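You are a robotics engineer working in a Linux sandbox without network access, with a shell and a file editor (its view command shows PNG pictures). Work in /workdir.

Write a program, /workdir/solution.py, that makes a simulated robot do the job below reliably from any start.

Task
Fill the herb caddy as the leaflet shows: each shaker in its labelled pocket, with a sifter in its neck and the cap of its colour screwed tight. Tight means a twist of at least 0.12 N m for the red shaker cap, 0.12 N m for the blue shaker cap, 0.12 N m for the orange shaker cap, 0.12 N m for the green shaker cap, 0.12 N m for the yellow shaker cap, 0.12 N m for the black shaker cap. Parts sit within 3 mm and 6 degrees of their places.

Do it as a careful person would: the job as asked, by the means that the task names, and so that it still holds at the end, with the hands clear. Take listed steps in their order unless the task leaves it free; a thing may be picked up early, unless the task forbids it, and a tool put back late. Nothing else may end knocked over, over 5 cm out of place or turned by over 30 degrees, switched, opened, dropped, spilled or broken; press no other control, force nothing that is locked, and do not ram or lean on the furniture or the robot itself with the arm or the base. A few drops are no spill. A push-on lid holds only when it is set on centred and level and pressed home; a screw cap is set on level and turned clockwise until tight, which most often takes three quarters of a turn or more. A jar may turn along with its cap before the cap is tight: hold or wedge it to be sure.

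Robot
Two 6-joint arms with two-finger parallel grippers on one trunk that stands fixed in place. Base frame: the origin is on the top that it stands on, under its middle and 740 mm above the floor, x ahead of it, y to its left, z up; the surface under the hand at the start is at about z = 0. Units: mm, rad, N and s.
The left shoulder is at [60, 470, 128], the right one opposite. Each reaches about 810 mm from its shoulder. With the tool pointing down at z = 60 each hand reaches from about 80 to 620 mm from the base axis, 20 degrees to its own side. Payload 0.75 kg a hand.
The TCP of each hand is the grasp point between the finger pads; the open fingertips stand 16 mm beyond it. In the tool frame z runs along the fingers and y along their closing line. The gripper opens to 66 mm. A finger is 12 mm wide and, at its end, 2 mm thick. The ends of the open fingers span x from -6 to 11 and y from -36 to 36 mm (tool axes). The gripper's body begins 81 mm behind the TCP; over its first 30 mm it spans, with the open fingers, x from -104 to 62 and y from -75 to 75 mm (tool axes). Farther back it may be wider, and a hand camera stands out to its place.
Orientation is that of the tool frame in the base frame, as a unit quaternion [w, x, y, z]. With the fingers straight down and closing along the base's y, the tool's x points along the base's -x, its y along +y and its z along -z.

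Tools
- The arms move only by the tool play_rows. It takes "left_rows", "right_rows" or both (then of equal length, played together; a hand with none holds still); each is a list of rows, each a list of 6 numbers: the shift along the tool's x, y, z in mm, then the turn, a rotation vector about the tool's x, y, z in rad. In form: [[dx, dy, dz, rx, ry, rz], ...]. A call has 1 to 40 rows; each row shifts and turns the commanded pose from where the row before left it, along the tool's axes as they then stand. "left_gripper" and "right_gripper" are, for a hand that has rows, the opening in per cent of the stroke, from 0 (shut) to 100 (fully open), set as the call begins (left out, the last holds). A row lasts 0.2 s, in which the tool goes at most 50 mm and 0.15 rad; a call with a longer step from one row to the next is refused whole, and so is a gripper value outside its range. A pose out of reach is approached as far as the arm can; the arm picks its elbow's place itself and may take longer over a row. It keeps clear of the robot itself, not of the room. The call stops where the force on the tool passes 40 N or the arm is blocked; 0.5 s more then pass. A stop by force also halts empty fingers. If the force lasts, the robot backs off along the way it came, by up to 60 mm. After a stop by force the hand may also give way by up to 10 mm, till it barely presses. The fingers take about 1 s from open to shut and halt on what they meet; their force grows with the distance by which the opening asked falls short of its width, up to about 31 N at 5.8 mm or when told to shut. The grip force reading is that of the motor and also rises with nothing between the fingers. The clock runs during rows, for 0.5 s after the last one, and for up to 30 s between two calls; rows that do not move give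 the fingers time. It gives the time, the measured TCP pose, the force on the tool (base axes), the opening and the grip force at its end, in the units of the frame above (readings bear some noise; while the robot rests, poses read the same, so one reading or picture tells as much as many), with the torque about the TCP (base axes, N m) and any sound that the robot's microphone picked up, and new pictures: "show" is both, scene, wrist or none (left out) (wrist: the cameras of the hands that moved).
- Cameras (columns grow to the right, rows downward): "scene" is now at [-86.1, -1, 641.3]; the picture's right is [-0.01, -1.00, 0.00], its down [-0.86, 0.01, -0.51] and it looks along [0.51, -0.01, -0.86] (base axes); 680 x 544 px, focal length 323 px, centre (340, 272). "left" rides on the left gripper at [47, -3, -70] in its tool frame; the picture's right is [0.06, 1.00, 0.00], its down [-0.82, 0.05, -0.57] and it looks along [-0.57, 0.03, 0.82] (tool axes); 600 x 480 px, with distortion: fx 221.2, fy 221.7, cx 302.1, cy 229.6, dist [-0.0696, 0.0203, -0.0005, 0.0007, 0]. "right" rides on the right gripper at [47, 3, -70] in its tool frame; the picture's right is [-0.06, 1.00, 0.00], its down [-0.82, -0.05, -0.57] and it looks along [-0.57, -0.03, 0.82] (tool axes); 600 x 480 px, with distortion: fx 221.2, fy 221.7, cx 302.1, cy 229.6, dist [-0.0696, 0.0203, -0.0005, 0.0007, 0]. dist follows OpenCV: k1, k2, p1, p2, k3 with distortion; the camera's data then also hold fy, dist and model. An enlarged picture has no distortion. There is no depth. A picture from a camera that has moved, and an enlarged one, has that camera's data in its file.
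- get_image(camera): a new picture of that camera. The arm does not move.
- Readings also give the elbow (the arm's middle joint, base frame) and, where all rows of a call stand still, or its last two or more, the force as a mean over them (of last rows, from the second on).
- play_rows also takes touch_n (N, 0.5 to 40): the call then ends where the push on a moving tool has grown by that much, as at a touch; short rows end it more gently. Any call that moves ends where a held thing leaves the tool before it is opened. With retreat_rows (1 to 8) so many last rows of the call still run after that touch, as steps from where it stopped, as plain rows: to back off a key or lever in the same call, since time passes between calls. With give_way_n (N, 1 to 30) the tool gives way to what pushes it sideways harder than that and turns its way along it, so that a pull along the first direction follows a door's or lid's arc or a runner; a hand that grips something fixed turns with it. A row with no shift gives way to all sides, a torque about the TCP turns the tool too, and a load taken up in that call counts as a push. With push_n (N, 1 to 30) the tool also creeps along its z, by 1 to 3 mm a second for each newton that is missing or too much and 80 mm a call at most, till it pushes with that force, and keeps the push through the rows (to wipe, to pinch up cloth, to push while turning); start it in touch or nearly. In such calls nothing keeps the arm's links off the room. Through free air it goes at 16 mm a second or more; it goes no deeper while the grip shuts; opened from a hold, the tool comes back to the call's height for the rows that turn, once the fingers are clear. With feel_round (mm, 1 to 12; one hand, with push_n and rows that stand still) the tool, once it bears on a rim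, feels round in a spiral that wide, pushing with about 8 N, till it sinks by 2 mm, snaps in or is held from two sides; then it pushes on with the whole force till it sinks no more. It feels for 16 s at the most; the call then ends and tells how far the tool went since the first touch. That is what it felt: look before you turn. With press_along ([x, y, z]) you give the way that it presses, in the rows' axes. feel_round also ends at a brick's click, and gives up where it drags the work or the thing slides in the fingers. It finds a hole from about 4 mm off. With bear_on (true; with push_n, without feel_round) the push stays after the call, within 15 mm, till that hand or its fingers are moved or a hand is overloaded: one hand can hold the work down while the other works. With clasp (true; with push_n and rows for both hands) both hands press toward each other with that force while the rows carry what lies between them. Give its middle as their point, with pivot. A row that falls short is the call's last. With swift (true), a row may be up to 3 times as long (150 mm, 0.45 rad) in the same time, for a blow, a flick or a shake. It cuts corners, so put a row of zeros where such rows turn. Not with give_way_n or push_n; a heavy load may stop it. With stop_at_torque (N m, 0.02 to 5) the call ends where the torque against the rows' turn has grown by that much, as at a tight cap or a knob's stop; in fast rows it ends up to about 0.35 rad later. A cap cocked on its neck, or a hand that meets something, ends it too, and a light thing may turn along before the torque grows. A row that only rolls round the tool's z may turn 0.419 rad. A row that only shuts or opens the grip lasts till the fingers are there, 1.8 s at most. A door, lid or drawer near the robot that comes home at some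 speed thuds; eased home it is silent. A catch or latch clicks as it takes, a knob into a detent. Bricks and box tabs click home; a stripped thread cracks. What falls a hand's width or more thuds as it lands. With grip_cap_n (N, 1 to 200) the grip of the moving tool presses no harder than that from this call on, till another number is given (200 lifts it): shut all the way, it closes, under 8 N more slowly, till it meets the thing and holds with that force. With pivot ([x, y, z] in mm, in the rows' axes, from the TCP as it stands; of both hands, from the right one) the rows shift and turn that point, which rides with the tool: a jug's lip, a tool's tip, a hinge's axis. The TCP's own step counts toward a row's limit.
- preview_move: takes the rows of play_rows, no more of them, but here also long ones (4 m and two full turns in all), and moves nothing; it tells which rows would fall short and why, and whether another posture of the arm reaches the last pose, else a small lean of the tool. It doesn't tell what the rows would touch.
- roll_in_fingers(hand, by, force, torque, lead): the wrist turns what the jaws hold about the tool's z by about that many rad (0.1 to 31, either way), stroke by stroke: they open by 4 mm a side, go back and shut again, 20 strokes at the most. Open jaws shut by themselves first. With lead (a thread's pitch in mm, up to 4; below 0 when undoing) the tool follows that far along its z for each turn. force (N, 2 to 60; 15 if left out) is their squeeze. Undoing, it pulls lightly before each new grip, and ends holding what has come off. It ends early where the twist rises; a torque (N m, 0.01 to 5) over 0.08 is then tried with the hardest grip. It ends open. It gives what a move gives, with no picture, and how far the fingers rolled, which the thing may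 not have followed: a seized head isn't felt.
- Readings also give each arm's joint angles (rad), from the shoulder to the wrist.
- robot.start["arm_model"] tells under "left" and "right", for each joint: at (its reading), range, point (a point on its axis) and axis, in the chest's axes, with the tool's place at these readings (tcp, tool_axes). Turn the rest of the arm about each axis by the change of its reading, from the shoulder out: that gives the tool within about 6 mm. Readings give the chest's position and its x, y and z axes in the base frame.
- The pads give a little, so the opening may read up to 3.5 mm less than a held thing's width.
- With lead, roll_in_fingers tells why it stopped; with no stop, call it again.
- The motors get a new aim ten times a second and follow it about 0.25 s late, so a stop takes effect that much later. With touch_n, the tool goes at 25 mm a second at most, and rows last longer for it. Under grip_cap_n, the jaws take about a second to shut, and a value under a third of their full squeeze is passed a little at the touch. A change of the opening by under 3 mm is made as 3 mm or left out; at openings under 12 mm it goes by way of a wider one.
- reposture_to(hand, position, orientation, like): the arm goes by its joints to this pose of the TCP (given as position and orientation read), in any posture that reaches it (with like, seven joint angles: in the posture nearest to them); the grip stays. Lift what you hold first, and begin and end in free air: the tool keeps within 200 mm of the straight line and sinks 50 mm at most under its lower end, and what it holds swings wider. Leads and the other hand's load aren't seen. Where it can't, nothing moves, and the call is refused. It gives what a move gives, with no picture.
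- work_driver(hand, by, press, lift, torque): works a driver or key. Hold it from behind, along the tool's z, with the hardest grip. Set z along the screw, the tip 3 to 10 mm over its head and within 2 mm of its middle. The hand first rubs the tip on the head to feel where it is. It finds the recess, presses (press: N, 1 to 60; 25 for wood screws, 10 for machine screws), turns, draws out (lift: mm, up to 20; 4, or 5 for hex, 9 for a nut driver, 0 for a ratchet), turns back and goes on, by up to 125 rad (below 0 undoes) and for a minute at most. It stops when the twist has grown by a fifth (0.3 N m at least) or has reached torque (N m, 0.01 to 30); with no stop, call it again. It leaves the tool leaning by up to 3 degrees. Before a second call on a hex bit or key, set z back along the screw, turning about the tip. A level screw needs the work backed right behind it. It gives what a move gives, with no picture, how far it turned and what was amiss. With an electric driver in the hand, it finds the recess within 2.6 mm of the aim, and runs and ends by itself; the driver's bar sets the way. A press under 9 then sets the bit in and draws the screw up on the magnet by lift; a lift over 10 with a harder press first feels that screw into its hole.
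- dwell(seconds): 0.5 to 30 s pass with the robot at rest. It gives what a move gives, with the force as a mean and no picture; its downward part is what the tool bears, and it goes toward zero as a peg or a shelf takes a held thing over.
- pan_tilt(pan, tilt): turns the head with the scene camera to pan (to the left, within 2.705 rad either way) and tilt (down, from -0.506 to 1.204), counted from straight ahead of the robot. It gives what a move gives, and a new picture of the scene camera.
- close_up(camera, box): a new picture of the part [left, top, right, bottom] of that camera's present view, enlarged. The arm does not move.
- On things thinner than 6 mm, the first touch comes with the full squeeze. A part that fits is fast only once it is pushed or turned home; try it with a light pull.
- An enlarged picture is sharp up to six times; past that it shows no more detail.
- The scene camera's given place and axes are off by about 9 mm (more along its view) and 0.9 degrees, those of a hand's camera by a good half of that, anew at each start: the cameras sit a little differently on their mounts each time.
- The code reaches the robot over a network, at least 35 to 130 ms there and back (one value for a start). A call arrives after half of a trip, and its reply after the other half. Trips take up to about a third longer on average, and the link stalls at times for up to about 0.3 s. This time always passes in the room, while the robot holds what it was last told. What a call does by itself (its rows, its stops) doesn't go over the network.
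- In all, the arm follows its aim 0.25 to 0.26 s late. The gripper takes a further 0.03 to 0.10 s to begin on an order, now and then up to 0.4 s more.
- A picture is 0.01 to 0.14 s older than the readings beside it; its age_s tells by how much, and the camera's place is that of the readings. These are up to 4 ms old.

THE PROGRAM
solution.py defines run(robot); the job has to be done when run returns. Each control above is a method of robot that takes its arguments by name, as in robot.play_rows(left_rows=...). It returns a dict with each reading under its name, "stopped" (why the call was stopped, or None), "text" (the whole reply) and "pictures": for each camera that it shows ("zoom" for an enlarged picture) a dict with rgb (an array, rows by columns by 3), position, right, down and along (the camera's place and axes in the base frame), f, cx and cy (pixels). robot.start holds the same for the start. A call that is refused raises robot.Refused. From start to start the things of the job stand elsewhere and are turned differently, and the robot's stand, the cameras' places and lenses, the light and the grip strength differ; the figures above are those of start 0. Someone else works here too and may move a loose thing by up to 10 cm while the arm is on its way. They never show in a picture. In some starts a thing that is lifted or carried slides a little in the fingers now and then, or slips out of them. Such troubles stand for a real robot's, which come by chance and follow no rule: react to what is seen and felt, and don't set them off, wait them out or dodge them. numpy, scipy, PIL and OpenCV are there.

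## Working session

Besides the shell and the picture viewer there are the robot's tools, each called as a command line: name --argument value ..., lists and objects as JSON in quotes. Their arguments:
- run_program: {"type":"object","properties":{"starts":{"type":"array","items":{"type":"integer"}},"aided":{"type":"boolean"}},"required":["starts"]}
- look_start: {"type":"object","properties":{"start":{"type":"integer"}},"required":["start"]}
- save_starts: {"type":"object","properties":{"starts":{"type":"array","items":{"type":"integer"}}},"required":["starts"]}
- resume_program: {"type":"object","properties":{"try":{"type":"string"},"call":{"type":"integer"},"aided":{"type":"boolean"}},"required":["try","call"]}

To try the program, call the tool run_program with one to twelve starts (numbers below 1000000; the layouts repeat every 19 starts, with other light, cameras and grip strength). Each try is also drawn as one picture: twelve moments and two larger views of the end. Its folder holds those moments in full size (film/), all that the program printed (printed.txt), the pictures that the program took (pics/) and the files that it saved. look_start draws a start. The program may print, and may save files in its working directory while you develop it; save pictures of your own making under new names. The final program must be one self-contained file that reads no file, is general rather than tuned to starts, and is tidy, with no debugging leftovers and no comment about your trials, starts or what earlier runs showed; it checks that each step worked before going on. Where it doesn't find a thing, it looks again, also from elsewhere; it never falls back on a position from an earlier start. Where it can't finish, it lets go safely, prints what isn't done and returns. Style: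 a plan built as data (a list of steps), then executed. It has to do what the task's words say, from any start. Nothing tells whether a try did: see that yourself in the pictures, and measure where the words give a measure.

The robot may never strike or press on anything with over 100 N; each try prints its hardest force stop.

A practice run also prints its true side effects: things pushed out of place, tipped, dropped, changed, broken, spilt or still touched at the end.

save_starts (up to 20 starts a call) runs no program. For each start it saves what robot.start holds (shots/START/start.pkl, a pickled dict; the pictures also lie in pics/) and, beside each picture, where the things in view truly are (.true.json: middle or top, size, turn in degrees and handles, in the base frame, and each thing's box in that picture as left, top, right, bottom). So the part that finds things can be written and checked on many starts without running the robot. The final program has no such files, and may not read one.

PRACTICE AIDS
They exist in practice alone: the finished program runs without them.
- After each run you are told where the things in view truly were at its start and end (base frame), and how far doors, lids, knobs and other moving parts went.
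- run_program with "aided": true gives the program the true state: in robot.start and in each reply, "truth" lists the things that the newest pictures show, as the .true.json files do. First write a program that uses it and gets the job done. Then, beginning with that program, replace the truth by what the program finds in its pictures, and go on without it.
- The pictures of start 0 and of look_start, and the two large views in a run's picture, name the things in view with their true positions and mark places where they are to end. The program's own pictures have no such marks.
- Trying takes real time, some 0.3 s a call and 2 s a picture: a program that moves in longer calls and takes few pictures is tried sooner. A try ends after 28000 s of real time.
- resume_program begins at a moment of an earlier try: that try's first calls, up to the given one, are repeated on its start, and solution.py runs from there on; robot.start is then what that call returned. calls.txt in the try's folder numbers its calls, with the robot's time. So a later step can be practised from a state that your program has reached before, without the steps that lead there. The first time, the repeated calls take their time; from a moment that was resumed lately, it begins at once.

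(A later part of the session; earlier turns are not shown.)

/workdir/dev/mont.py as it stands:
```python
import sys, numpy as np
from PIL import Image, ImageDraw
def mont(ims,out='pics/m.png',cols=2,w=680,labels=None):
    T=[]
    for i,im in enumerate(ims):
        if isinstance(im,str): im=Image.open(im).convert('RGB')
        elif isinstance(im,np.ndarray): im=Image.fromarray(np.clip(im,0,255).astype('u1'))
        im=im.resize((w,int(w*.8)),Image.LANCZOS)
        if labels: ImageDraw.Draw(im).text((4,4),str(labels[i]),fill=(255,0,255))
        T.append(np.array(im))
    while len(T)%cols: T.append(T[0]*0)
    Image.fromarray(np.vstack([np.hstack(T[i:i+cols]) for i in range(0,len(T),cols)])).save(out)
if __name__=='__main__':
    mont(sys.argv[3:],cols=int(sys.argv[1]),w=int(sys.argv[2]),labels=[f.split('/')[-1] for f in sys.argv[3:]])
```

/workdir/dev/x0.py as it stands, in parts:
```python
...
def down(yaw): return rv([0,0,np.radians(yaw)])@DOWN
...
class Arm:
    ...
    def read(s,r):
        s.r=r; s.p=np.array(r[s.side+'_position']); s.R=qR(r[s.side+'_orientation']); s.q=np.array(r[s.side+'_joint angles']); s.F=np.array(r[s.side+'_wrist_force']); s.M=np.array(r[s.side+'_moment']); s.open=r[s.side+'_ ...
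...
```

View /workdir/pics/m.png

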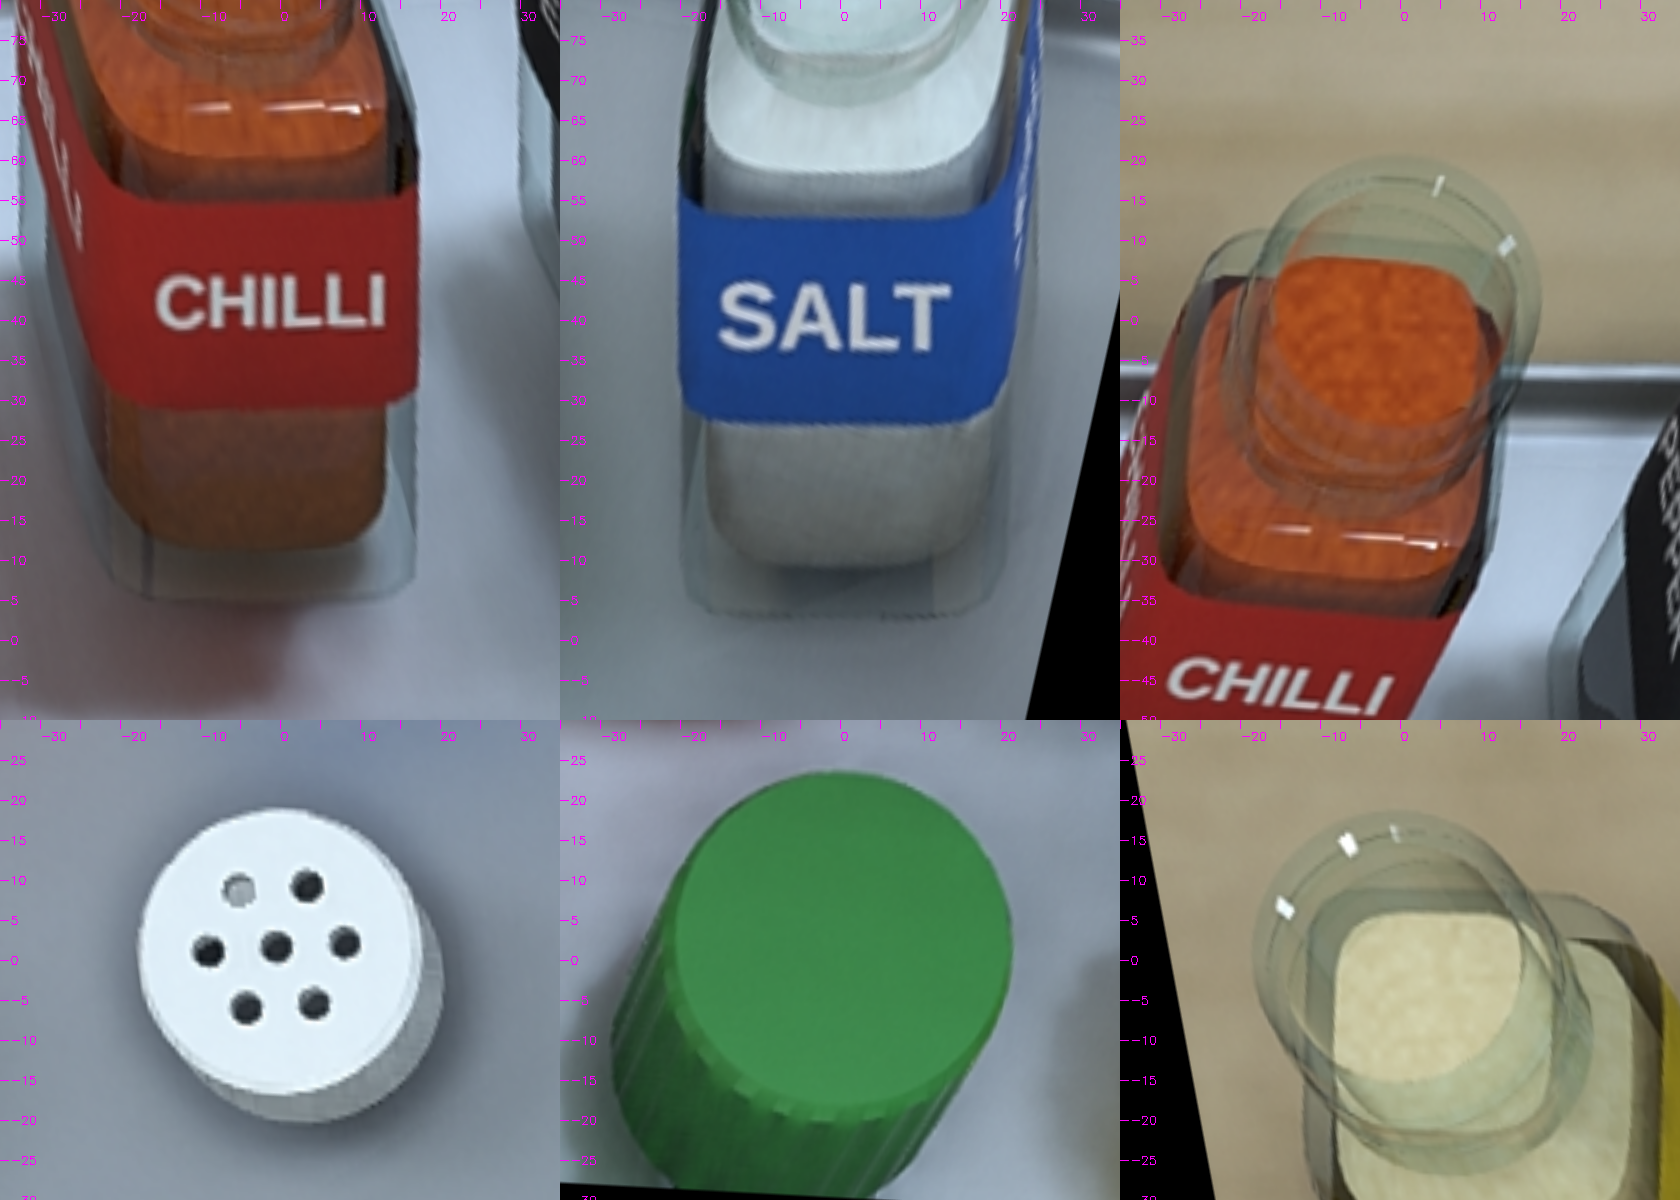

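```bash
cd /workdir; df -h . | tail -1; du -sh runs; mkdir -p src; cat > src/p1_geometry.py <<'EOF'
"""Fills the herb caddy as its leaflet shows: shakers, then sifters, then caps.

Lengths are in mm and angles in rad.  A pose is a 4 x 4 matrix.  The world frame is the
base frame as the scene camera sees it; both arms are calibrated to it on the caddy's labels.
"""
from collections import namedtuple

import cv2
import numpy as np
from scipy.optimize import least_squares
from scipy.spatial.transform import Rotation

# ------------------------------------------------------------------ the things

# The leaflet's view from above: each pocket's middle in the caddy's frame.
POCKETS = {"green": (-76, 48), "red": (0, 48), "orange": (76, 48),
           "yellow": (-76, -34), "black": (0, -34), "blue": (76, -34)}
CADDY_HALF, CADDY_TOP, POCKET_FLOOR = np.array([120.0, 85.0]), 34.0, 6.0
LABEL_HALF, LABEL_SHIFT = np.array([28.0, 8.0]), np.array([0.0, -38.0])
SHAKER_HALF, SHAKER_TOP, SHAKER_CORNER, BAND = 21.0, 74.0, 6.0, (26.0, 52.0)
HERB_HALF, HERB_CORNER, HERB_TOP = 17.5, 8.0, 55.0
SIFTER_RADIUS, SIFTER_TOP, SIFTER_PLUG = 18.0, 14.0, 6.0
HOLE_RADIUS, HOLE_RING = 2.0, 8.5
CAP_RADIUS, CAP_TOP = 21.8, 22.4
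TRAY_FLOOR = 4.0


class Trouble(Exception):
    """A step cannot be finished."""


# ------------------------------------------------------------------ geometry

UP = np.array([0.0, 0.0, 1.0])
DOWN = np.diag([-1.0, 1.0, -1.0])


def turn(vector):
    return Rotation.from_rotvec(vector).as_matrix()


def turn_of(rotation):
    return Rotation.from_matrix(rotation).as_rotvec()


def pose(rotation=None, place=(0, 0, 0)):
    T = np.eye(4)
    if rotation is not None:
        T[:3, :3] = rotation
    T[:3, 3] = place
    return T


def inverse(T):
    return pose(T[:3, :3].T, -T[:3, :3].T @ T[:3, 3])


def carried(T, points):
    return np.asarray(points, float) @ T[:3, :3].T + T[:3, 3]


def nudge(step):
    """The pose given by a shift and a rotation vector."""
    return pose(turn(step[3:]), step[:3])


def nudge_of(T):
    return np.r_[T[:3, 3], turn_of(T[:3, :3])]


def shifted(T, by):
    return pose(None, by) @ T


def standing(place, yaw=0.0):
    """The pose of an upright thing whose foot is at this place."""
    return pose(turn(yaw * UP), place)


def pointing_down(place, yaw):
    """A vertical tool pose; its camera looks along the heading yaw."""
    return pose(turn(yaw * UP) @ DOWN, place)


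def yaw_of(T):
    """The heading of a thing, or of a tool that points down."""
    return float(np.arctan2(-T[0, 1], T[1, 1]))


def tilt_of(T):
    return float(np.arccos(np.clip(abs(T[2, 2]), 0, 1)))


def wrapped(angle, period=2 * np.pi):
    return (angle + period / 2) % period - period / 2


def heading(angle):
    """Level unit vectors for one angle or for many."""
    angle = np.asarray(angle, float)
    return np.stack([np.cos(angle), np.sin(angle), 0 * angle], -1)


def bearing(vector):
    return float(np.arctan2(vector[1], vector[0]))


def apart(a, b):
    """The level distance between two places."""
    return float(np.hypot(a[0] - b[0], a[1] - b[1]))


def at_height(flat, z):
    flat = np.asarray(flat, float)[..., :2]
    return np.concatenate([flat, np.full(flat.shape[:-1] + (1,), z)], -1)


def grid(xs, ys):
    return np.stack(np.meshgrid(xs, ys, indexing="ij"), -1).astype(float)


def ramp(value, low, high):
    return np.clip((value - low) / (high - low), 0, 1)


EOF
cat > src/p2_vision.py <<'EOF'
# ------------------------------------------------------------------ pictures

TABLE_RGB = np.array([200.0, 175.0, 135.0])
# hue, its tolerance, least saturation
TINTS = {"red": (0, 10, 0.42), "orange": (25, 7, 0.58), "yellow": (51, 7, 0.55),
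         "green": (128, 26, 0.25), "blue": (218, 16, 0.42)}


def hsv_of(rgb):
    flat = np.ascontiguousarray(rgb, np.float32).reshape(1, -1, 3) / 255
    return np.moveaxis(cv2.cvtColor(flat, cv2.COLOR_RGB2HSV).reshape(np.shape(rgb)), -1, 0)


def likeness(kind, rgb):
    """How much each colour is of a kind, from 0 to 1.

    "bright" and "dark" are judged against the other colours along the last axis but one.
    """
    if kind.startswith("not "):
        return 1 - likeness(kind[4:], rgb)
    if kind in ("bright", "dark"):
        grey = rgb.mean(-1)
        low, high = grey.min(-1, keepdims=True), grey.max(-1, keepdims=True)
        share = ramp(grey, low + 0.15 * (high - low), high - 0.3 * (high - low) + 1)
        return share if kind == "bright" else 1 - share
    hue, saturation, value = hsv_of(rgb)

    def near(middle, tolerance):
        return ramp(-np.abs(wrapped(hue - middle, 360)), -1.6 * tolerance, -0.8 * tolerance)

    if kind == "black":
        return ramp(-value, -0.5, -0.4) * ramp(-saturation * value, -0.13, -0.09)
    if kind == "white":
        return ramp(-saturation, -0.25, -0.15) * ramp(value, 0.45, 0.6)
    if kind == "wood":
        return (near(38, 11) * ramp(saturation, 0.13, 0.2) * ramp(-saturation, -0.72, -0.62)
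                * ramp(value, 0.25, 0.35))
    middle, tolerance, least = TINTS[kind]
    return near(middle, tolerance) * ramp(saturation, least - 0.05, least + 0.08) * ramp(value, 0.1, 0.16)


def balance_of(rgb):
    """The gains that give the wood in a picture its standard colour; None if little wood shows."""
    some = rgb[::4, ::4].astype(np.float32)
    hue, saturation, value = hsv_of(some)
    wood = (hue > 20) & (hue < 70) & (saturation > 0.1) & (saturation < 0.55) & (value > 0.3)
    return TABLE_RGB / np.median(some[wood], 0) if wood.mean() > 0.06 else None


def camera_pose(picture):
    u, _, v = np.linalg.svd(np.array([picture["right"], picture["down"], picture["along"]], float).T)
    return pose(u @ v, picture["position"])


class View:
    """A colour-balanced picture, its camera's pose, and a mask of what is known to be in the way."""

    def __init__(self, picture, camera, gains):
        self.image = np.asarray(picture["rgb"], np.float32) * np.asarray(gains, np.float32)
        self.focal = np.array([picture["f"], picture.get("fy", picture["f"])], float)
        self.centre = np.array([picture["cx"], picture["cy"]], float) - 0.5
        self.distortion = picture.get("dist")
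        self.camera = camera
        self.size = np.array(self.image.shape[1::-1])
        self.clear = np.ones(self.image.shape[:2], np.float32)
        self.maps = {}

    def pixels_of(self, local):
        """Pixels of points given in the camera's frame."""
        flat = local[..., :2] / np.maximum(local[..., 2:], 1.0)
        if self.distortion is not None:
            k1, k2, p1, p2, k3 = self.distortion
            x, y = np.moveaxis(np.clip(flat, -4, 4), -1, 0)
            r2 = np.minimum(x * x + y * y, 4.5)
            k = 1 + r2 * (k1 + r2 * (k2 + r2 * k3))
            flat = np.stack([x * k + 2 * p1 * x * y + p2 * (r2 + 2 * x * x),
                             y * k + p1 * (r2 + 2 * y * y) + 2 * p2 * x * y], -1)
        return np.clip(flat * self.focal + self.centre, -20000, 20000)

    def pixels(self, points):
        return self.pixels_of(carried(inverse(self.camera), points))

    def sample(self, pixels, image=None):
        image = self.image if image is None else image
        flat = pixels.reshape(-1, 2).astype(np.float32)
        rows = np.vstack([flat, np.zeros((512 - len(flat) % 512, 2), np.float32)]).reshape(-1, 512, 2)
        values = cv2.remap(image, rows, None, cv2.INTER_LINEAR, borderMode=cv2.BORDER_CONSTANT)
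        return values.reshape((-1,) + image.shape[2:])[:len(flat)].reshape(pixels.shape[:-1] + image.shape[2:])

    def share(self, kind, points):
        """How much the picture shows this kind of colour at each point."""
        if kind not in self.maps:
            self.maps[kind] = likeness(kind, cv2.GaussianBlur(self.image, (0, 0), 0.7)).astype(np.float32)
        pixels = self.pixels(points)
        return self.sample(pixels, self.maps[kind]) * self.sample(pixels, self.clear)

    def shows(self, points):
        return self.sample(self.pixels(points), self.clear) > 0.99

    def hide(self, points, margin=2):
        """Masks the convex body that these points span."""
        local = carried(inverse(self.camera), points)
        if local[:, 2].min() > 3:
            hull = cv2.convexHull(np.round(self.pixels_of(local)).astype(np.int32))
            cv2.fillConvexPoly(self.clear, hull, 0)
            cv2.polylines(self.clear, [hull], True, 0, 2 * margin + 1)

    def box_round(self, points):
        """The part of the picture that holds these points, as close_up takes it."""
        pixels = self.pixels(points).reshape(-1, 2)
        low, high = np.clip(pixels.min(0), 0, self.size - 20), np.clip(pixels.max(0), 20, self.size)
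        return [int(low[0]), int(low[1]), int(np.ceil(high[0])), int(np.ceil(high[1]))]


# ------------------------------------------------------------------ outlines

# Points on an edge, its direction there, a direction to its outer side, the colours on both sides.
Edge = namedtuple("Edge", "points along out inner outer")


def circle(radius, z, count=40):
    out = heading(np.arange(count) * 2 * np.pi / count)
    return radius * out + z * UP, out


def rounded_square(half, corner, z):
    """Points round a square with round corners, and their outward normals."""
    straight = half - corner
    bend = heading(np.radians([15, 35, 55, 75]))
    side = np.array([[half, y, 0] for y in np.linspace(-straight, straight, 11)])
    points = np.vstack([side, [straight, straight, 0] + corner * bend])
    out = np.vstack([np.tile([1.0, 0, 0], (len(side), 1)), bend])
    quarters = [turn(k * np.pi / 2 * UP).T for k in range(4)]
    return np.vstack([points @ q for q in quarters]) + z * UP, np.vstack([out @ q for q in quarters])


def facing(points, out, eye):
    """The cosine between a wall's normal and the way to the eye."""
    way = eye - points
    return np.sum(out * way, 1) / np.linalg.norm(way, axis=1)


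def flanks(points, out, eye, heights, inner, outer):
    """The two upright edges along which a wall of this cross-section ends for the eye."""
    across = np.cross(UP, eye) / max(np.hypot(*eye[:2]), 1e-6)
    way = points[:, :2] - eye[:2]
    angle = np.arctan2(way @ across[:2], way @ -eye[:2] / max(np.hypot(*eye[:2]), 1e-6))
    if np.ptp(angle) > 2.2:
        return []
    ends = [angle.argmin(), angle.argmax()]
    return [Edge(at_height(points[i], 0) + np.outer(heights, UP), np.tile(UP, (len(heights), 1)),
                 np.tile(out[i], (len(heights), 1)), inner, outer) for i in ends]


def caddy_outline(eye, colour=None):
    edges = []
    for name, pocket in POCKETS.items():
        rim = ([(x, s * LABEL_HALF[1], 0, s) for s in (-1, 1) for x in np.linspace(-26, 26, 14)]
               + [(s * LABEL_HALF[0], y, s, 0) for s in (-1, 1) for y in np.linspace(-6, 6, 6)])
        rim = np.array(rim, float)
        out = at_height(rim[:, 2:], 0)
        edges.append(Edge(at_height(rim[:, :2] + pocket + LABEL_SHIFT, CADDY_TOP),
                          np.cross(UP, out), out, name, "wood"))
    return edges


def shaker_outline(eye, colour):
    points, out = rounded_square(SHAKER_HALF, SHAKER_CORNER, 0)
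    edges = flanks(points, out, eye, np.linspace(BAND[0] + 3, BAND[1] - 3, 8), colour, "not " + colour)
    for z, way in zip(BAND, (-UP, UP)):
        seen = facing(points + z * UP, out, eye) > 0.1
        edges.append(Edge(points[seen] + z * UP, np.cross(UP, out[seen]), np.tile(way, (seen.sum(), 1)),
                          colour, "not " + colour))
    points, out = rounded_square(HERB_HALF, HERB_CORNER, HERB_TOP)
    return edges + [Edge(points, np.cross(UP, out), out, "bright", "dark")]


def sifter_outline(eye, colour=None):
    points, out = circle(HOLE_RADIUS, SIFTER_TOP, 10)
    holes = np.vstack([np.zeros(3), circle(HOLE_RING, 0, 6)[0]])
    out = np.tile(out, (len(holes), 1))
    return [Edge((holes[:, None] + points).reshape(-1, 3), np.cross(UP, out), out, "dark", "bright")]


def cap_outline(eye, colour):
    points, out = circle(CAP_RADIUS, 0, 72)
    edges = flanks(points, out, eye, np.linspace(3, CAP_TOP - 3, 8), colour, "not " + colour)
    for z, side in ((0.0, 1), (CAP_TOP - 0.5, -1)):
        seen = side * facing(points + z * UP, out, eye) > 0.02
        edges.append(Edge(points[seen] + z * UP, np.cross(UP, out[seen]), out[seen], colour, "not " + colour))
    return edges


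Kind = namedtuple("Kind", "outline top width symmetry")
KINDS = {"caddy": Kind(caddy_outline, CADDY_TOP, 2 * CADDY_HALF[0], 2 * np.pi),
         "shaker": Kind(shaker_outline, SHAKER_TOP, 2 * SHAKER_HALF, np.pi / 2),
         "sifter": Kind(sifter_outline, SIFTER_TOP, 2 * SIFTER_RADIUS, np.pi / 3),
         "cap": Kind(cap_outline, CAP_TOP, 2 * CAP_RADIUS, None)}


def body_of(kind):
    """Points that span a thing, in its own frame."""
    if kind == "caddy":
        return np.vstack([at_height(grid([-1, 1], [-1, 1]).reshape(-1, 2) * CADDY_HALF, z) for z in (0, CADDY_TOP)])
    if kind == "shaker":
        return np.vstack([rounded_square(SHAKER_HALF, SHAKER_CORNER, z)[0] for z in (0, 64)]
                         + [circle(18, SHAKER_TOP, 16)[0]])
    return np.vstack([circle(KINDS[kind].width / 2, z, 24)[0] for z in (0, KINDS[kind].top)])


# ------------------------------------------------------------------ fitting an outline

# seen: the share of the edge points in view that were found; count: how many that is;
# firmness: the information that the picture gave on a nudge of the pose.
Fit = namedtuple("Fit", "pose seen count firmness")


def trace(view, T, edge, reach):
    """Looks across an edge, `reach` mm to each side, for where its two colours meet."""
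    points = carried(T, edge.points)
    here = view.pixels(points)
    along = view.pixels(points + 0.1 * edge.along @ T[:3, :3].T) - here
    normal = along[:, ::-1] * [1, -1] / (np.linalg.norm(along, axis=1, keepdims=True) + 1e-9)
    normal *= np.sign(np.sum(normal * (view.pixels(points + 0.1 * edge.out @ T[:3, :3].T) - here), 1))[:, None]
    scale = view.focal[0] / max(np.mean(carried(inverse(view.camera), points)[:, 2]), 20.0)
    span = max(reach * scale, 1.5)
    step = max(0.5, span / 24)
    side = int(np.ceil(max(1.5, 0.45 * scale) / step))
    half = int(np.ceil(span / step))
    offsets = step * np.arange(-half - side - 2, half + side + 3)
    across = here[:, None] + offsets[None, :, None] * normal[:, None]
    colours, clear = view.sample(across), view.sample(across, view.clear) > 0.99
    change = np.linalg.norm(np.gradient(colours, axis=1), axis=2)
    at = np.arange(side + 2, len(offsets) - side - 2)
    merit = (likeness(edge.inner, colours)[:, at - side] * likeness(edge.outer, colours)[:, at + side]
             * clear[:, at - side] * clear[:, at + side]
             * (change[:, at] >= change[:, at - 1]) * (change[:, at] >= change[:, at + 1]))
    jump = np.linalg.norm(colours[:, at + side] - colours[:, at - side], axis=2)
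    score = merit * np.sqrt(jump * change[:, at]) * (1 - 0.5 * (offsets[at] / (span + step)) ** 2)
    best, rows = score.argmax(1), np.arange(len(points))
    peak = at[best][:, None] + np.arange(-2, 3)
    weight = change[rows[:, None], peak] ** 2 + 1e-6
    offset = np.sum(weight * offsets[peak], 1) / weight.sum(1)
    found = (merit[rows, best] > 0.25) & (jump[rows, best] > 14)
    middle = len(offsets) // 2
    visible = clear[:, middle - side] & clear[:, middle + side]
    return here + offset[:, None] * normal, normal, found, visible, np.full(len(points), scale)


def fit_outline(views, kind, colour, guess, doubt, reaches=(4, 3, 2, 1.2, 0.8), start=None):
    """Fits a thing's pose to its edges in one or more views.

    doubt gives how far the pose may lie from the guess, as a nudge in the thing's own frame.
    """
    T = guess if start is None else start
    prior = np.diag(1 / np.asarray(doubt, float) ** 2)
    for reach in reaches:
        traces = []
        for view in views:
            eye = carried(inverse(T), view.camera[:3, 3])
            edges = [edge for edge in KINDS[kind].outline(eye, colour) if len(edge.points)]
            parts = zip(*[(edge.points,) + trace(view, T, edge, reach) for edge in edges])
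            traces.append((view,) + tuple(np.concatenate(part) for part in parts))
        found, visible, scale = (np.concatenate([t[i] for t in traces]) for i in (4, 5, 6))
        if found.sum() < 8:
            return Fit(guess, 0.0, 0, np.zeros((6, 6)))

        def misses(at):
            return np.concatenate([np.sum((target - view.pixels(carried(at, points))) * normal, 1)
                                   for view, points, target, normal, *_ in traces])

        for _ in range(3):
            miss = misses(T)
            sizes = np.array([0.02] * 3 + [0.0004] * 3)
            slope = np.stack([(miss - misses(T @ nudge(step))) / step.sum() for step in np.diag(sizes)], 1)
            noise = np.maximum(0.4, 0.12 * scale)
            spread = max(1.0, 1.2 * np.median(np.abs(miss / noise)[found]))
            weight = found / (1 + (miss / noise / spread / 2.5) ** 2) ** 2 / (noise * spread) ** 2
            weight *= min(1.0, 40 / found.sum())
            firmness = slope.T @ (slope * weight[:, None])
            pull = prior @ nudge_of(inverse(guess) @ T)
            T = T @ nudge(np.linalg.solve(firmness + prior, slope.T @ (weight * miss) - pull))
    good = found & (np.abs(misses(T)) < np.maximum(0.9, 0.45 * scale))
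    return Fit(T, good.sum() / max(visible.sum(), good.sum(), 1), int(good.sum()), firmness)


# ------------------------------------------------------------------ finding things

def peaks(score, places, least, spacing, most):
    """The indices of the best scores that lie at least `spacing` apart."""
    order = np.argsort(-score, axis=None)[:4000]
    order = order[score.ravel()[order] > least]
    flat, chosen = places.reshape(-1, places.shape[-1]), []
    while len(order) and len(chosen) < most:
        chosen.append(order[0])
        order = order[np.hypot(*(flat[order, :2] - flat[order[0], :2]).T) > spacing]
    return chosen


def spot_caddy(view, colour, low, high):
    """Rough poses of the caddy: where labels of the right colours lie in bare wood."""
    cell, border = 2, 70
    places = grid(np.arange(low[0] - cell * border, high[0] + cell * border, cell),
                  np.arange(low[1] - cell * border, high[1] + cell * border, cell))
    maps = {kind: cv2.blur(view.share(kind, at_height(places, CADDY_TOP)), (3, 3)) for kind in (*POCKETS, "wood")}
    inner = places[border:-border, border:-border]

    def layer(kind, offset):
        i, j = border + np.round(offset / cell).astype(int)
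        return maps[kind][i:i + inner.shape[0], j:j + inner.shape[1]]

    yaws = np.radians(np.arange(0, 360, 4))
    scores = []
    for yaw in yaws:
        rotation, score = turn(yaw * UP)[:2, :2], 0
        for name, pocket in POCKETS.items():
            for x in (-22, 0, 22):
                middle = pocket + LABEL_SHIFT + [x, 0]
                ink = sum(layer(name, rotation @ (middle + [0, y])) for y in (-5, 5))
                wood = np.minimum(*(layer("wood", rotation @ (middle + [0, y])) for y in (-11, 11)))
                score = score + ink * (0.2 + wood)
        scores.append(score)
    best, score = np.argmax(scores, 0), np.max(scores, 0)
    return [standing(at_height(inner.reshape(-1, 2)[i], 0), yaws[best.ravel()[i]])
            for i in peaks(score, inner, max(2.0, 0.6 * score.max()), 30, 3)]


def spot_shaker(view, colour, low, high, foot=2.0):
    """Rough poses of a shaker: where its band shows on the faces that are turned to the camera."""
    places = at_height(grid(np.arange(low[0], high[0], 3), np.arange(low[1], high[1], 3)).reshape(-1, 2), foot)
    way = view.camera[:3, 3] - places
    front = places + SHAKER_HALF * heading(np.arctan2(way[:, 1], way[:, 0]))
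    places = places[sum(view.share(colour, front + z * UP) for z in (BAND[0] + 4, BAND[1] - 4)) > 1]
    if not len(places):
        return []
    yaws = np.radians(np.arange(0, 90, 10))
    points, out = (part[::2] for part in rounded_square(SHAKER_HALF, SHAKER_CORNER, 0))
    scores = []
    for yaw in yaws:
        ring, normal = (part @ turn(yaw * UP).T for part in (points, out))
        wall = places[:, None] + ring
        way = view.camera[:3, 3] - wall - np.mean(BAND) * UP
        area = ramp(np.sum(way * normal, 2) / np.linalg.norm(way, axis=2), 0.05, 0.4)
        layers = ((BAND[0] - 4, -1), (BAND[0] + 3, 1), (BAND[1] - 3, 1), (BAND[1] + 5, -1))
        total = sum(sign * view.share(colour, wall + z * UP) for z, sign in layers)
        scores.append(np.sum(total * area, 1) / (2 * area.sum(1) + 2))
    best, score = np.argmax(scores, 0), np.max(scores, 0)
    return [standing(places[i], yaws[best[i]]) for i in peaks(score, places, 0.25, 25, 4)]


def spot_sifter(view, colour, low, high, foot=2.0):
    """Rough poses of sifters: where the pattern of holes shows in white."""
    cell, half = 0.7, 17
    places = grid(np.arange(low[0] - 12, high[0] + 12, cell), np.arange(low[1] - 12, high[1] + 12, cell))
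    points = at_height(places, foot + SIFTER_TOP)
    grey = cv2.GaussianBlur(view.sample(view.pixels(points)).mean(-1), (0, 0), 0.8)
    patch = grid(*[cell * np.arange(-half, half + 1)] * 2)
    yaws = np.radians(np.arange(0, 60, 7.5))
    scores = []
    for yaw in yaws:
        holes = np.vstack([np.zeros(3), HOLE_RING * heading(yaw + np.arange(6) * np.pi / 3)])[:, :2]
        pattern = ramp(np.linalg.norm(patch[:, :, None] - holes, axis=3).min(2), 1.0, 3.2)
        scores.append(cv2.matchTemplate(grey, pattern.astype(np.float32), cv2.TM_CCOEFF_NORMED))
    inner = np.s_[half:-half, half:-half]
    white = cv2.blur(view.share("white", points), (2 * half, 2 * half))[inner]
    best, score = np.argmax(scores, 0), np.max(scores, 0) * ramp(white, 0.3, 0.55)
    return [standing(at_height(places[inner].reshape(-1, 2)[i], foot), yaws[best.ravel()[i]])
            for i in peaks(score, places[inner], 0.5, 25, 12)]


def spot_cap(view, colour, low, high, foot=2.0):
    """Rough poses of a cap: where a disc of its colour ends on the side away from the camera."""
    places = at_height(grid(np.arange(low[0], high[0], 2), np.arange(low[1], high[1], 2)).reshape(-1, 2), foot)
    places = places[view.share(colour, places + CAP_TOP * UP) > 0.5]
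    if not len(places):
        return []
    disc = np.vstack([circle(18, CAP_TOP, 16)[0], circle(9, CAP_TOP, 6)[0]])
    away = places - view.camera[:3, 3]
    beyond = 26 * heading(np.arctan2(away[:, 1], away[:, 0])[:, None] + np.radians(np.arange(-100, 101, 20)))
    score = (view.share(colour, places[:, None] + disc).mean(1)
             - view.share(colour, places[:, None] + beyond + CAP_TOP * UP).mean(1))
    return [standing(places[i]) for i in peaks(score, places, 0.5, 25, 4)]


SPOTTERS = {"caddy": spot_caddy, "shaker": spot_shaker, "sifter": spot_sifter, "cap": spot_cap}
ON_TABLE = (8, 8, 2.5, 0.006, 0.006, 0.2)


def find(view, kind, colour, low, high, doubt=ON_TABLE, **height):
    """Fits of everything of this kind that stands between two corners, the clearest first."""
    reaches = (1.5, 1.2, 1, 0.8) if kind == "sifter" else (5, 4, 3, 2, 1.2, 0.8)
    fits = [fit_outline([view], kind, colour, rough, doubt, reaches)
            for rough in SPOTTERS[kind](view, colour, low, high, **height)]
    return sorted(fits, key=lambda fit: -fit.seen * np.sqrt(fit.count))


EOF
cat > dev/ol.py <<'EOF'
import sys,glob,json,pickle,time; sys.path.insert(0,'/workdir/dev')
from PIL import Image
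from mont import mont
import os
for f in sorted(glob.glob('/workdir/src/p*.py')): exec(compile(open(f).read(),f,'exec'))
np.set_printoptions(precision=2, suppress=True, linewidth=170)
def load(f):
    d=json.load(open(f[:-4]+'.json')); d['rgb']=np.array(Image.open(f).convert('RGB')); return d
def overlay(view,items,zoom=1,crop=None,reach=1.0):
    im=np.clip(view.image*(0.6+0.4*view.clear[...,None]),0,255).astype('u1')
    o=np.zeros(2)
    if crop is not None:
        pts=np.vstack([view.pixels(carried(T,body_of(k))) for k,c,T in items]); m=(pts.min(0)+pts.max(0))/2; h=max(np.ptp(pts[:,0])/2,np.ptp(pts[:,1])/1.6)*crop
        o=m-[h,h*.8]; zoom=340/h
        im=cv2.warpAffine(im,np.array([[zoom,0,-o[0]*zoom],[0,zoom,-o[1]*zoom]]),(680,544),flags=cv2.INTER_CUBIC)
    for k,c,T in items:
        for e in KINDS[k].outline(carried(inverse(T),view.camera[:3,3]),c):
            if not len(e.points): continue
            tg,n,found,vis,sc=trace(view,T,e,reach); here=view.pixels(carried(T,e.points))
            for a,b,f,v in zip(here,tg,found,vis):
                good=f and np.linalg.norm(a-b)<max(.9,.45*sc[0])
                cv2.circle(im,tuple(np.round((a-o)*zoom).astype(int).tolist()),2 if crop else 1,(0,255,255) if good else (255,0,255) if v else (90,90,255),-1)
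    return im
EOF
cat > dev/t1.py <<'EOF'
exec(open('/workdir/dev/ol.py').read())
full=load('runs/002_start2/pics/000_scene.png'); g=balance_of(full['rgb']); print(g)
ims=[]
for f in ('006','007','008'):
    p=load(f'runs/002_start2/pics/{f}_zoom.png'); v=View(p,camera_pose(p),g); print(f,balance_of(p['rgb']))
    items=[]
    for kind,cols in (('caddy',[None]),('sifter',[None]),('shaker',POCKETS),('cap',POCKETS)):
        for c in cols:
            t=time.time(); fits=find(v,kind,c,(40,-520),(560,480))
            for x in fits:
                print('  ',kind,c,x.pose[:3,3].round(1),'%.0f'%np.degrees(yaw_of(x.pose)),'seen %.2f n %d'%(x.seen,x.count),'%.2fs'%(time.time()-t))
                if x.seen>.4: items.append((kind,c,x.pose))
    ims.append(overlay(v,items))
mont(ims[1:],w=680)
EOF
python3 dev/t1.py
```

```text
/dev/vda        252G  1.8G   80G   3% /
261M	runs
[1.08 0.99 0.91]
006 [1.27 1.19 1.22]
   caddy None [323.3 -17.7  -3.3] 95 seen 1.00 n 240 0.69s
   shaker green [336.1 -87.5  -4.1] 5 seen 0.21 n 28 0.06s
   shaker green [ 334.3 -110.9    2.6] 95 seen 0.16 n 22 0.06s
   shaker red [328.4 -16.2  -1.5] 6 seen 0.21 n 24 0.06s
   shaker red [326.6   8.   -2.1] 5 seen 0.15 n 17 0.06s
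   shaker orange [323.5  51.9  -1.7] 7 seen 0.19 n 22 0.06s
   shaker orange [322.2  69.5  -2.7] 3 seen 0.14 n 16 0.06s
   shaker yellow [410.9 -80.5   2.5] 92 seen 0.13 n 12 0.03s
   shaker blue [402.7  55.4   5.8] 89 seen 0.20 n 22 0.05s
   shaker blue [399.6  71.6   6.4] 5 seen 0.16 n 18 0.06s
007 [1.25 1.16 1.11]
   caddy None [435.9 257.3  -1.6] -97 seen 0.04 n 9 0.56s
   caddy None [430.1 254.    0.7] -99 seen 0.04 n 9 0.56s
   caddy None [370.3 225.4   0.7] -159 seen 0.02 n 4 0.56s
   sifter None [246.5 255.5   1.9] 34 seen 1.00 n 70 0.35s
   sifter None [251.1 183.7   1.6] 34 seen 1.00 n 70 0.35s
   sifter None [241.8 327.5   1.9] 34 seen 0.99 n 69 0.35s
   shaker green [392.3 265.1   1.2] 8 seen 0.52 n 70 0.06s
   shaker green [384.1 289.9   1.2] 25 seen 0.10 n 11 0.06s
   shaker red [319.5 339.2   2.3] 44 seen 0.16 n 18 0.07s
   shaker red [298.8 325.5   0.9] 8 seen 0.07 n 10 0.07s
   shaker orange [342.9 190.8   0.9] 16 seen 0.10 n 11 0.07s
   shaker orange [312.8 180.8   3.3] 31 seen 0.09 n 10 0.07s
   shaker yellow [387.3 336.9   1.7] -1 seen 0.54 n 72 0.04s
   shaker black [375.4 187.8   3.2] 15 seen 0.21 n 24 0.14s
   shaker black [372.7 254.1   2.4] 17 seen 0.20 n 27 0.14s
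   shaker black [371.8 214.    3.7] 6 seen 0.16 n 21 0.14s
   shaker black [363.9 318.9   3.5] 38 seen 0.12 n 14 0.14s
   shaker blue [396.2 192.6   2.1] 12 seen 0.34 n 38 0.10s
   shaker blue [325.6 269.    2.1] 40 seen 0.12 n 14 0.10s
   shaker blue [302.5 251.4   1.5] 26 seen 0.11 n 12 0.10s
   cap green [400.8 274.4   3.2] -17 seen 0.17 n 15 0.03s
   cap red [315.4 333.    0.4] 4 seen 0.94 n 83 0.03s
   cap orange [327.4 189.9  -3.8] 14 seen 0.84 n 72 0.03s
   cap blue [319.5 260.4   1.3] -1 seen 0.88 n 76 0.05s
   cap blue [410.8 201.    3.2] -3 seen 0.05 n 4 0.05s
008 [1.16 1.08 0.98]
   caddy None [ 390. -224.    0.] -4 seen 0.00 n 0 0.57s
   caddy None [ 360. -306.    0.] -52 seen 0.00 n 0 0.57s
   caddy None [ 366. -196.    0.] 12 seen 0.00 n 0 0.57s
   sifter None [ 250.3 -225.3    0.7] 30 seen 1.00 n 70 0.35s
   sifter None [ 173.9 -389.5    0.2] 40 seen 0.99 n 69 0.35s
   shaker green [ 312.9 -213.8    2.6] 22 seen 0.14 n 19 0.07s
   shaker green [ 332.  -231.6    1.7] 60 seen 0.13 n 15 0.07s
   shaker red [ 396.1 -226.     0.1] 84 seen 0.51 n 68 0.04s
   shaker orange [ 394.4 -369.3    0.8] 7 seen 0.41 n 55 0.06s
   shaker orange [ 435.6 -234.8    1. ] 72 seen 0.14 n 16 0.06s
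   shaker yellow [ 330.5 -298.8    3. ] 64 seen 0.20 n 22 0.07s
   shaker yellow [ 311.5 -284.8    2.7] 68 seen 0.14 n 16 0.07s
   shaker black [ 371.1 -337.7    2.6] 6 seen 0.19 n 25 0.17s
   shaker black [ 365.2 -203.7    1.6] 70 seen 0.15 n 17 0.17s
   shaker black [ 421.8 -335.2    1.4] 48 seen 0.15 n 17 0.17s
   shaker black [ 371.2 -270.5    2.7] 13 seen 0.11 n 15 0.17s
   cap green [ 323.1 -225.7    0.4] -3 seen 0.94 n 82 0.03s
   cap red [ 408.5 -233.5    3.7] -1 seen 0.13 n 11 0.03s
   cap orange [ 424.8 -240.8    2.1] -9 seen 0.17 n 15 0.03s
   cap yellow [ 322.  -297.2    1.1] 2 seen 0.84 n 73 0.03s
   cap black [ 319.8 -367.     3.1] 8 seen 0.66 n 57 0.09s
   cap black [ 425.9 -316.6    1.7] -4 seen 0.15 n 13 0.09s
   cap black [ 131.5 -423.9    1.5] 1 seen 0.16 n 7 0.09s
   cap black [ 376.1 -352.6    2.2] -4 seen 0.07 n 6 0.09s
```

View /workdir/pics/m.png

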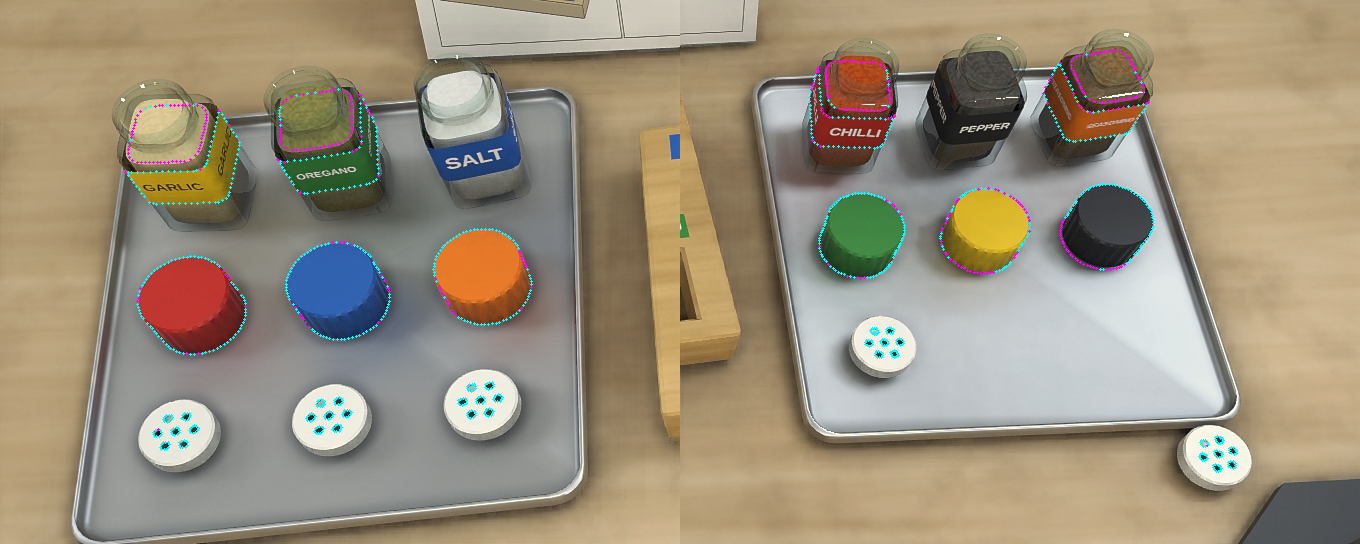

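```bash
cd /workdir && ls . src dev runs && cat src/p1_geometry.py
```

```text
.:
all_true.txt
dev
pics
runs
shots
solution.py
src
start0

dev:
a1.py
a2.py
a3.py
a4.py
a5.py
a6.py
a7.py
a8.py
cal.pkl
mont.py
ol.py
t1.py
v0.py
x0.py

runs:
002_start2
003_start2
004_start0
004_start1
004_start9
005_start1
006_start4
007_start4

src:
p1_geometry.py
p2_vision.py
"""Fills the herb caddy as its leaflet shows: shakers, then sifters, then caps.

Lengths are in mm and angles in rad.  A pose is a 4 x 4 matrix.  The world frame is the
base frame as the scene camera sees it; both arms are calibrated to it on the caddy's labels.
"""
from collections import namedtuple

import cv2
import numpy as np
from scipy.optimize import least_squares
from scipy.spatial.transform import Rotation

# ------------------------------------------------------------------ the things

# The leaflet's view from above: each pocket's middle in the caddy's frame.
POCKETS = {"green": (-76, 48), "red": (0, 48), "orange": (76, 48),
           "yellow": (-76, -34), "black": (0, -34), "blue": (76, -34)}
CADDY_HALF, CADDY_TOP, POCKET_FLOOR = np.array([120.0, 85.0]), 34.0, 6.0
LABEL_HALF, LABEL_SHIFT = np.array([28.0, 8.0]), np.array([0.0, -38.0])
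SHAKER_HALF, SHAKER_TOP, SHAKER_CORNER, BAND = 21.0, 74.0, 6.0, (26.0, 52.0)
HERB_HALF, HERB_CORNER, HERB_TOP = 17.5, 8.0, 55.0
SIFTER_RADIUS, SIFTER_TOP, SIFTER_PLUG = 18.0, 14.0, 6.0
HOLE_RADIUS, HOLE_RING = 2.0, 8.5
CAP_RADIUS, CAP_TOP = 21.8, 22.4
TRAY_FLOOR = 4.0


class Trouble(Exception):
    """A step cannot be finished."""


# ------------------------------------------------------------------ geometry

UP = np.array([0.0, 0.0, 1.0])
DOWN = np.diag([-1.0, 1.0, -1.0])


def turn(vector):
    return Rotation.from_rotvec(vector).as_matrix()


def turn_of(rotation):
    return Rotation.from_matrix(rotation).as_rotvec()


def pose(rotation=None, place=(0, 0, 0)):
    T = np.eye(4)
    if rotation is not None:
        T[:3, :3] = rotation
    T[:3, 3] = place
    return T


def inverse(T):
    return pose(T[:3, :3].T, -T[:3, :3].T @ T[:3, 3])


def carried(T, points):
    return np.asarray(points, float) @ T[:3, :3].T + T[:3, 3]


def nudge(step):
    """The pose given by a shift and a rotation vector."""
    return pose(turn(step[3:]), step[:3])


def nudge_of(T):
    return np.r_[T[:3, 3], turn_of(T[:3, :3])]


def shifted(T, by):
    return pose(None, by) @ T


def standing(place, yaw=0.0):
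    """The pose of an upright thing whose foot is at this place."""
    return pose(turn(yaw * UP), place)


def pointing_down(place, yaw):
    """A vertical tool pose; its camera looks along the heading yaw."""
    return pose(turn(yaw * UP) @ DOWN, place)


def yaw_of(T):
    """The heading of a thing, or of a tool that points down."""
    return float(np.arctan2(-T[0, 1], T[1, 1]))


def tilt_of(T):
    return float(np.arccos(np.clip(abs(T[2, 2]), 0, 1)))


def wrapped(angle, period=2 * np.pi):
    return (angle + period / 2) % period - period / 2


def heading(angle):
    """Level unit vectors for one angle or for many."""
    angle = np.asarray(angle, float)
    return np.stack([np.cos(angle), np.sin(angle), 0 * angle], -1)


def bearing(vector):
    return float(np.arctan2(vector[1], vector[0]))


def apart(a, b):
    """The level distance between two places."""
    return float(np.hypot(a[0] - b[0], a[1] - b[1]))


def at_height(flat, z):
    flat = np.asarray(flat, float)[..., :2]
    return np.concatenate([flat, np.full(flat.shape[:-1] + (1,), z)], -1)


def grid(xs, ys):
    return np.stack(np.meshgrid(xs, ys, indexing="ij"), -1).astype(float)


def ramp(value, low, high):
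    return np.clip((value - low) / (high - low), 0, 1)
```

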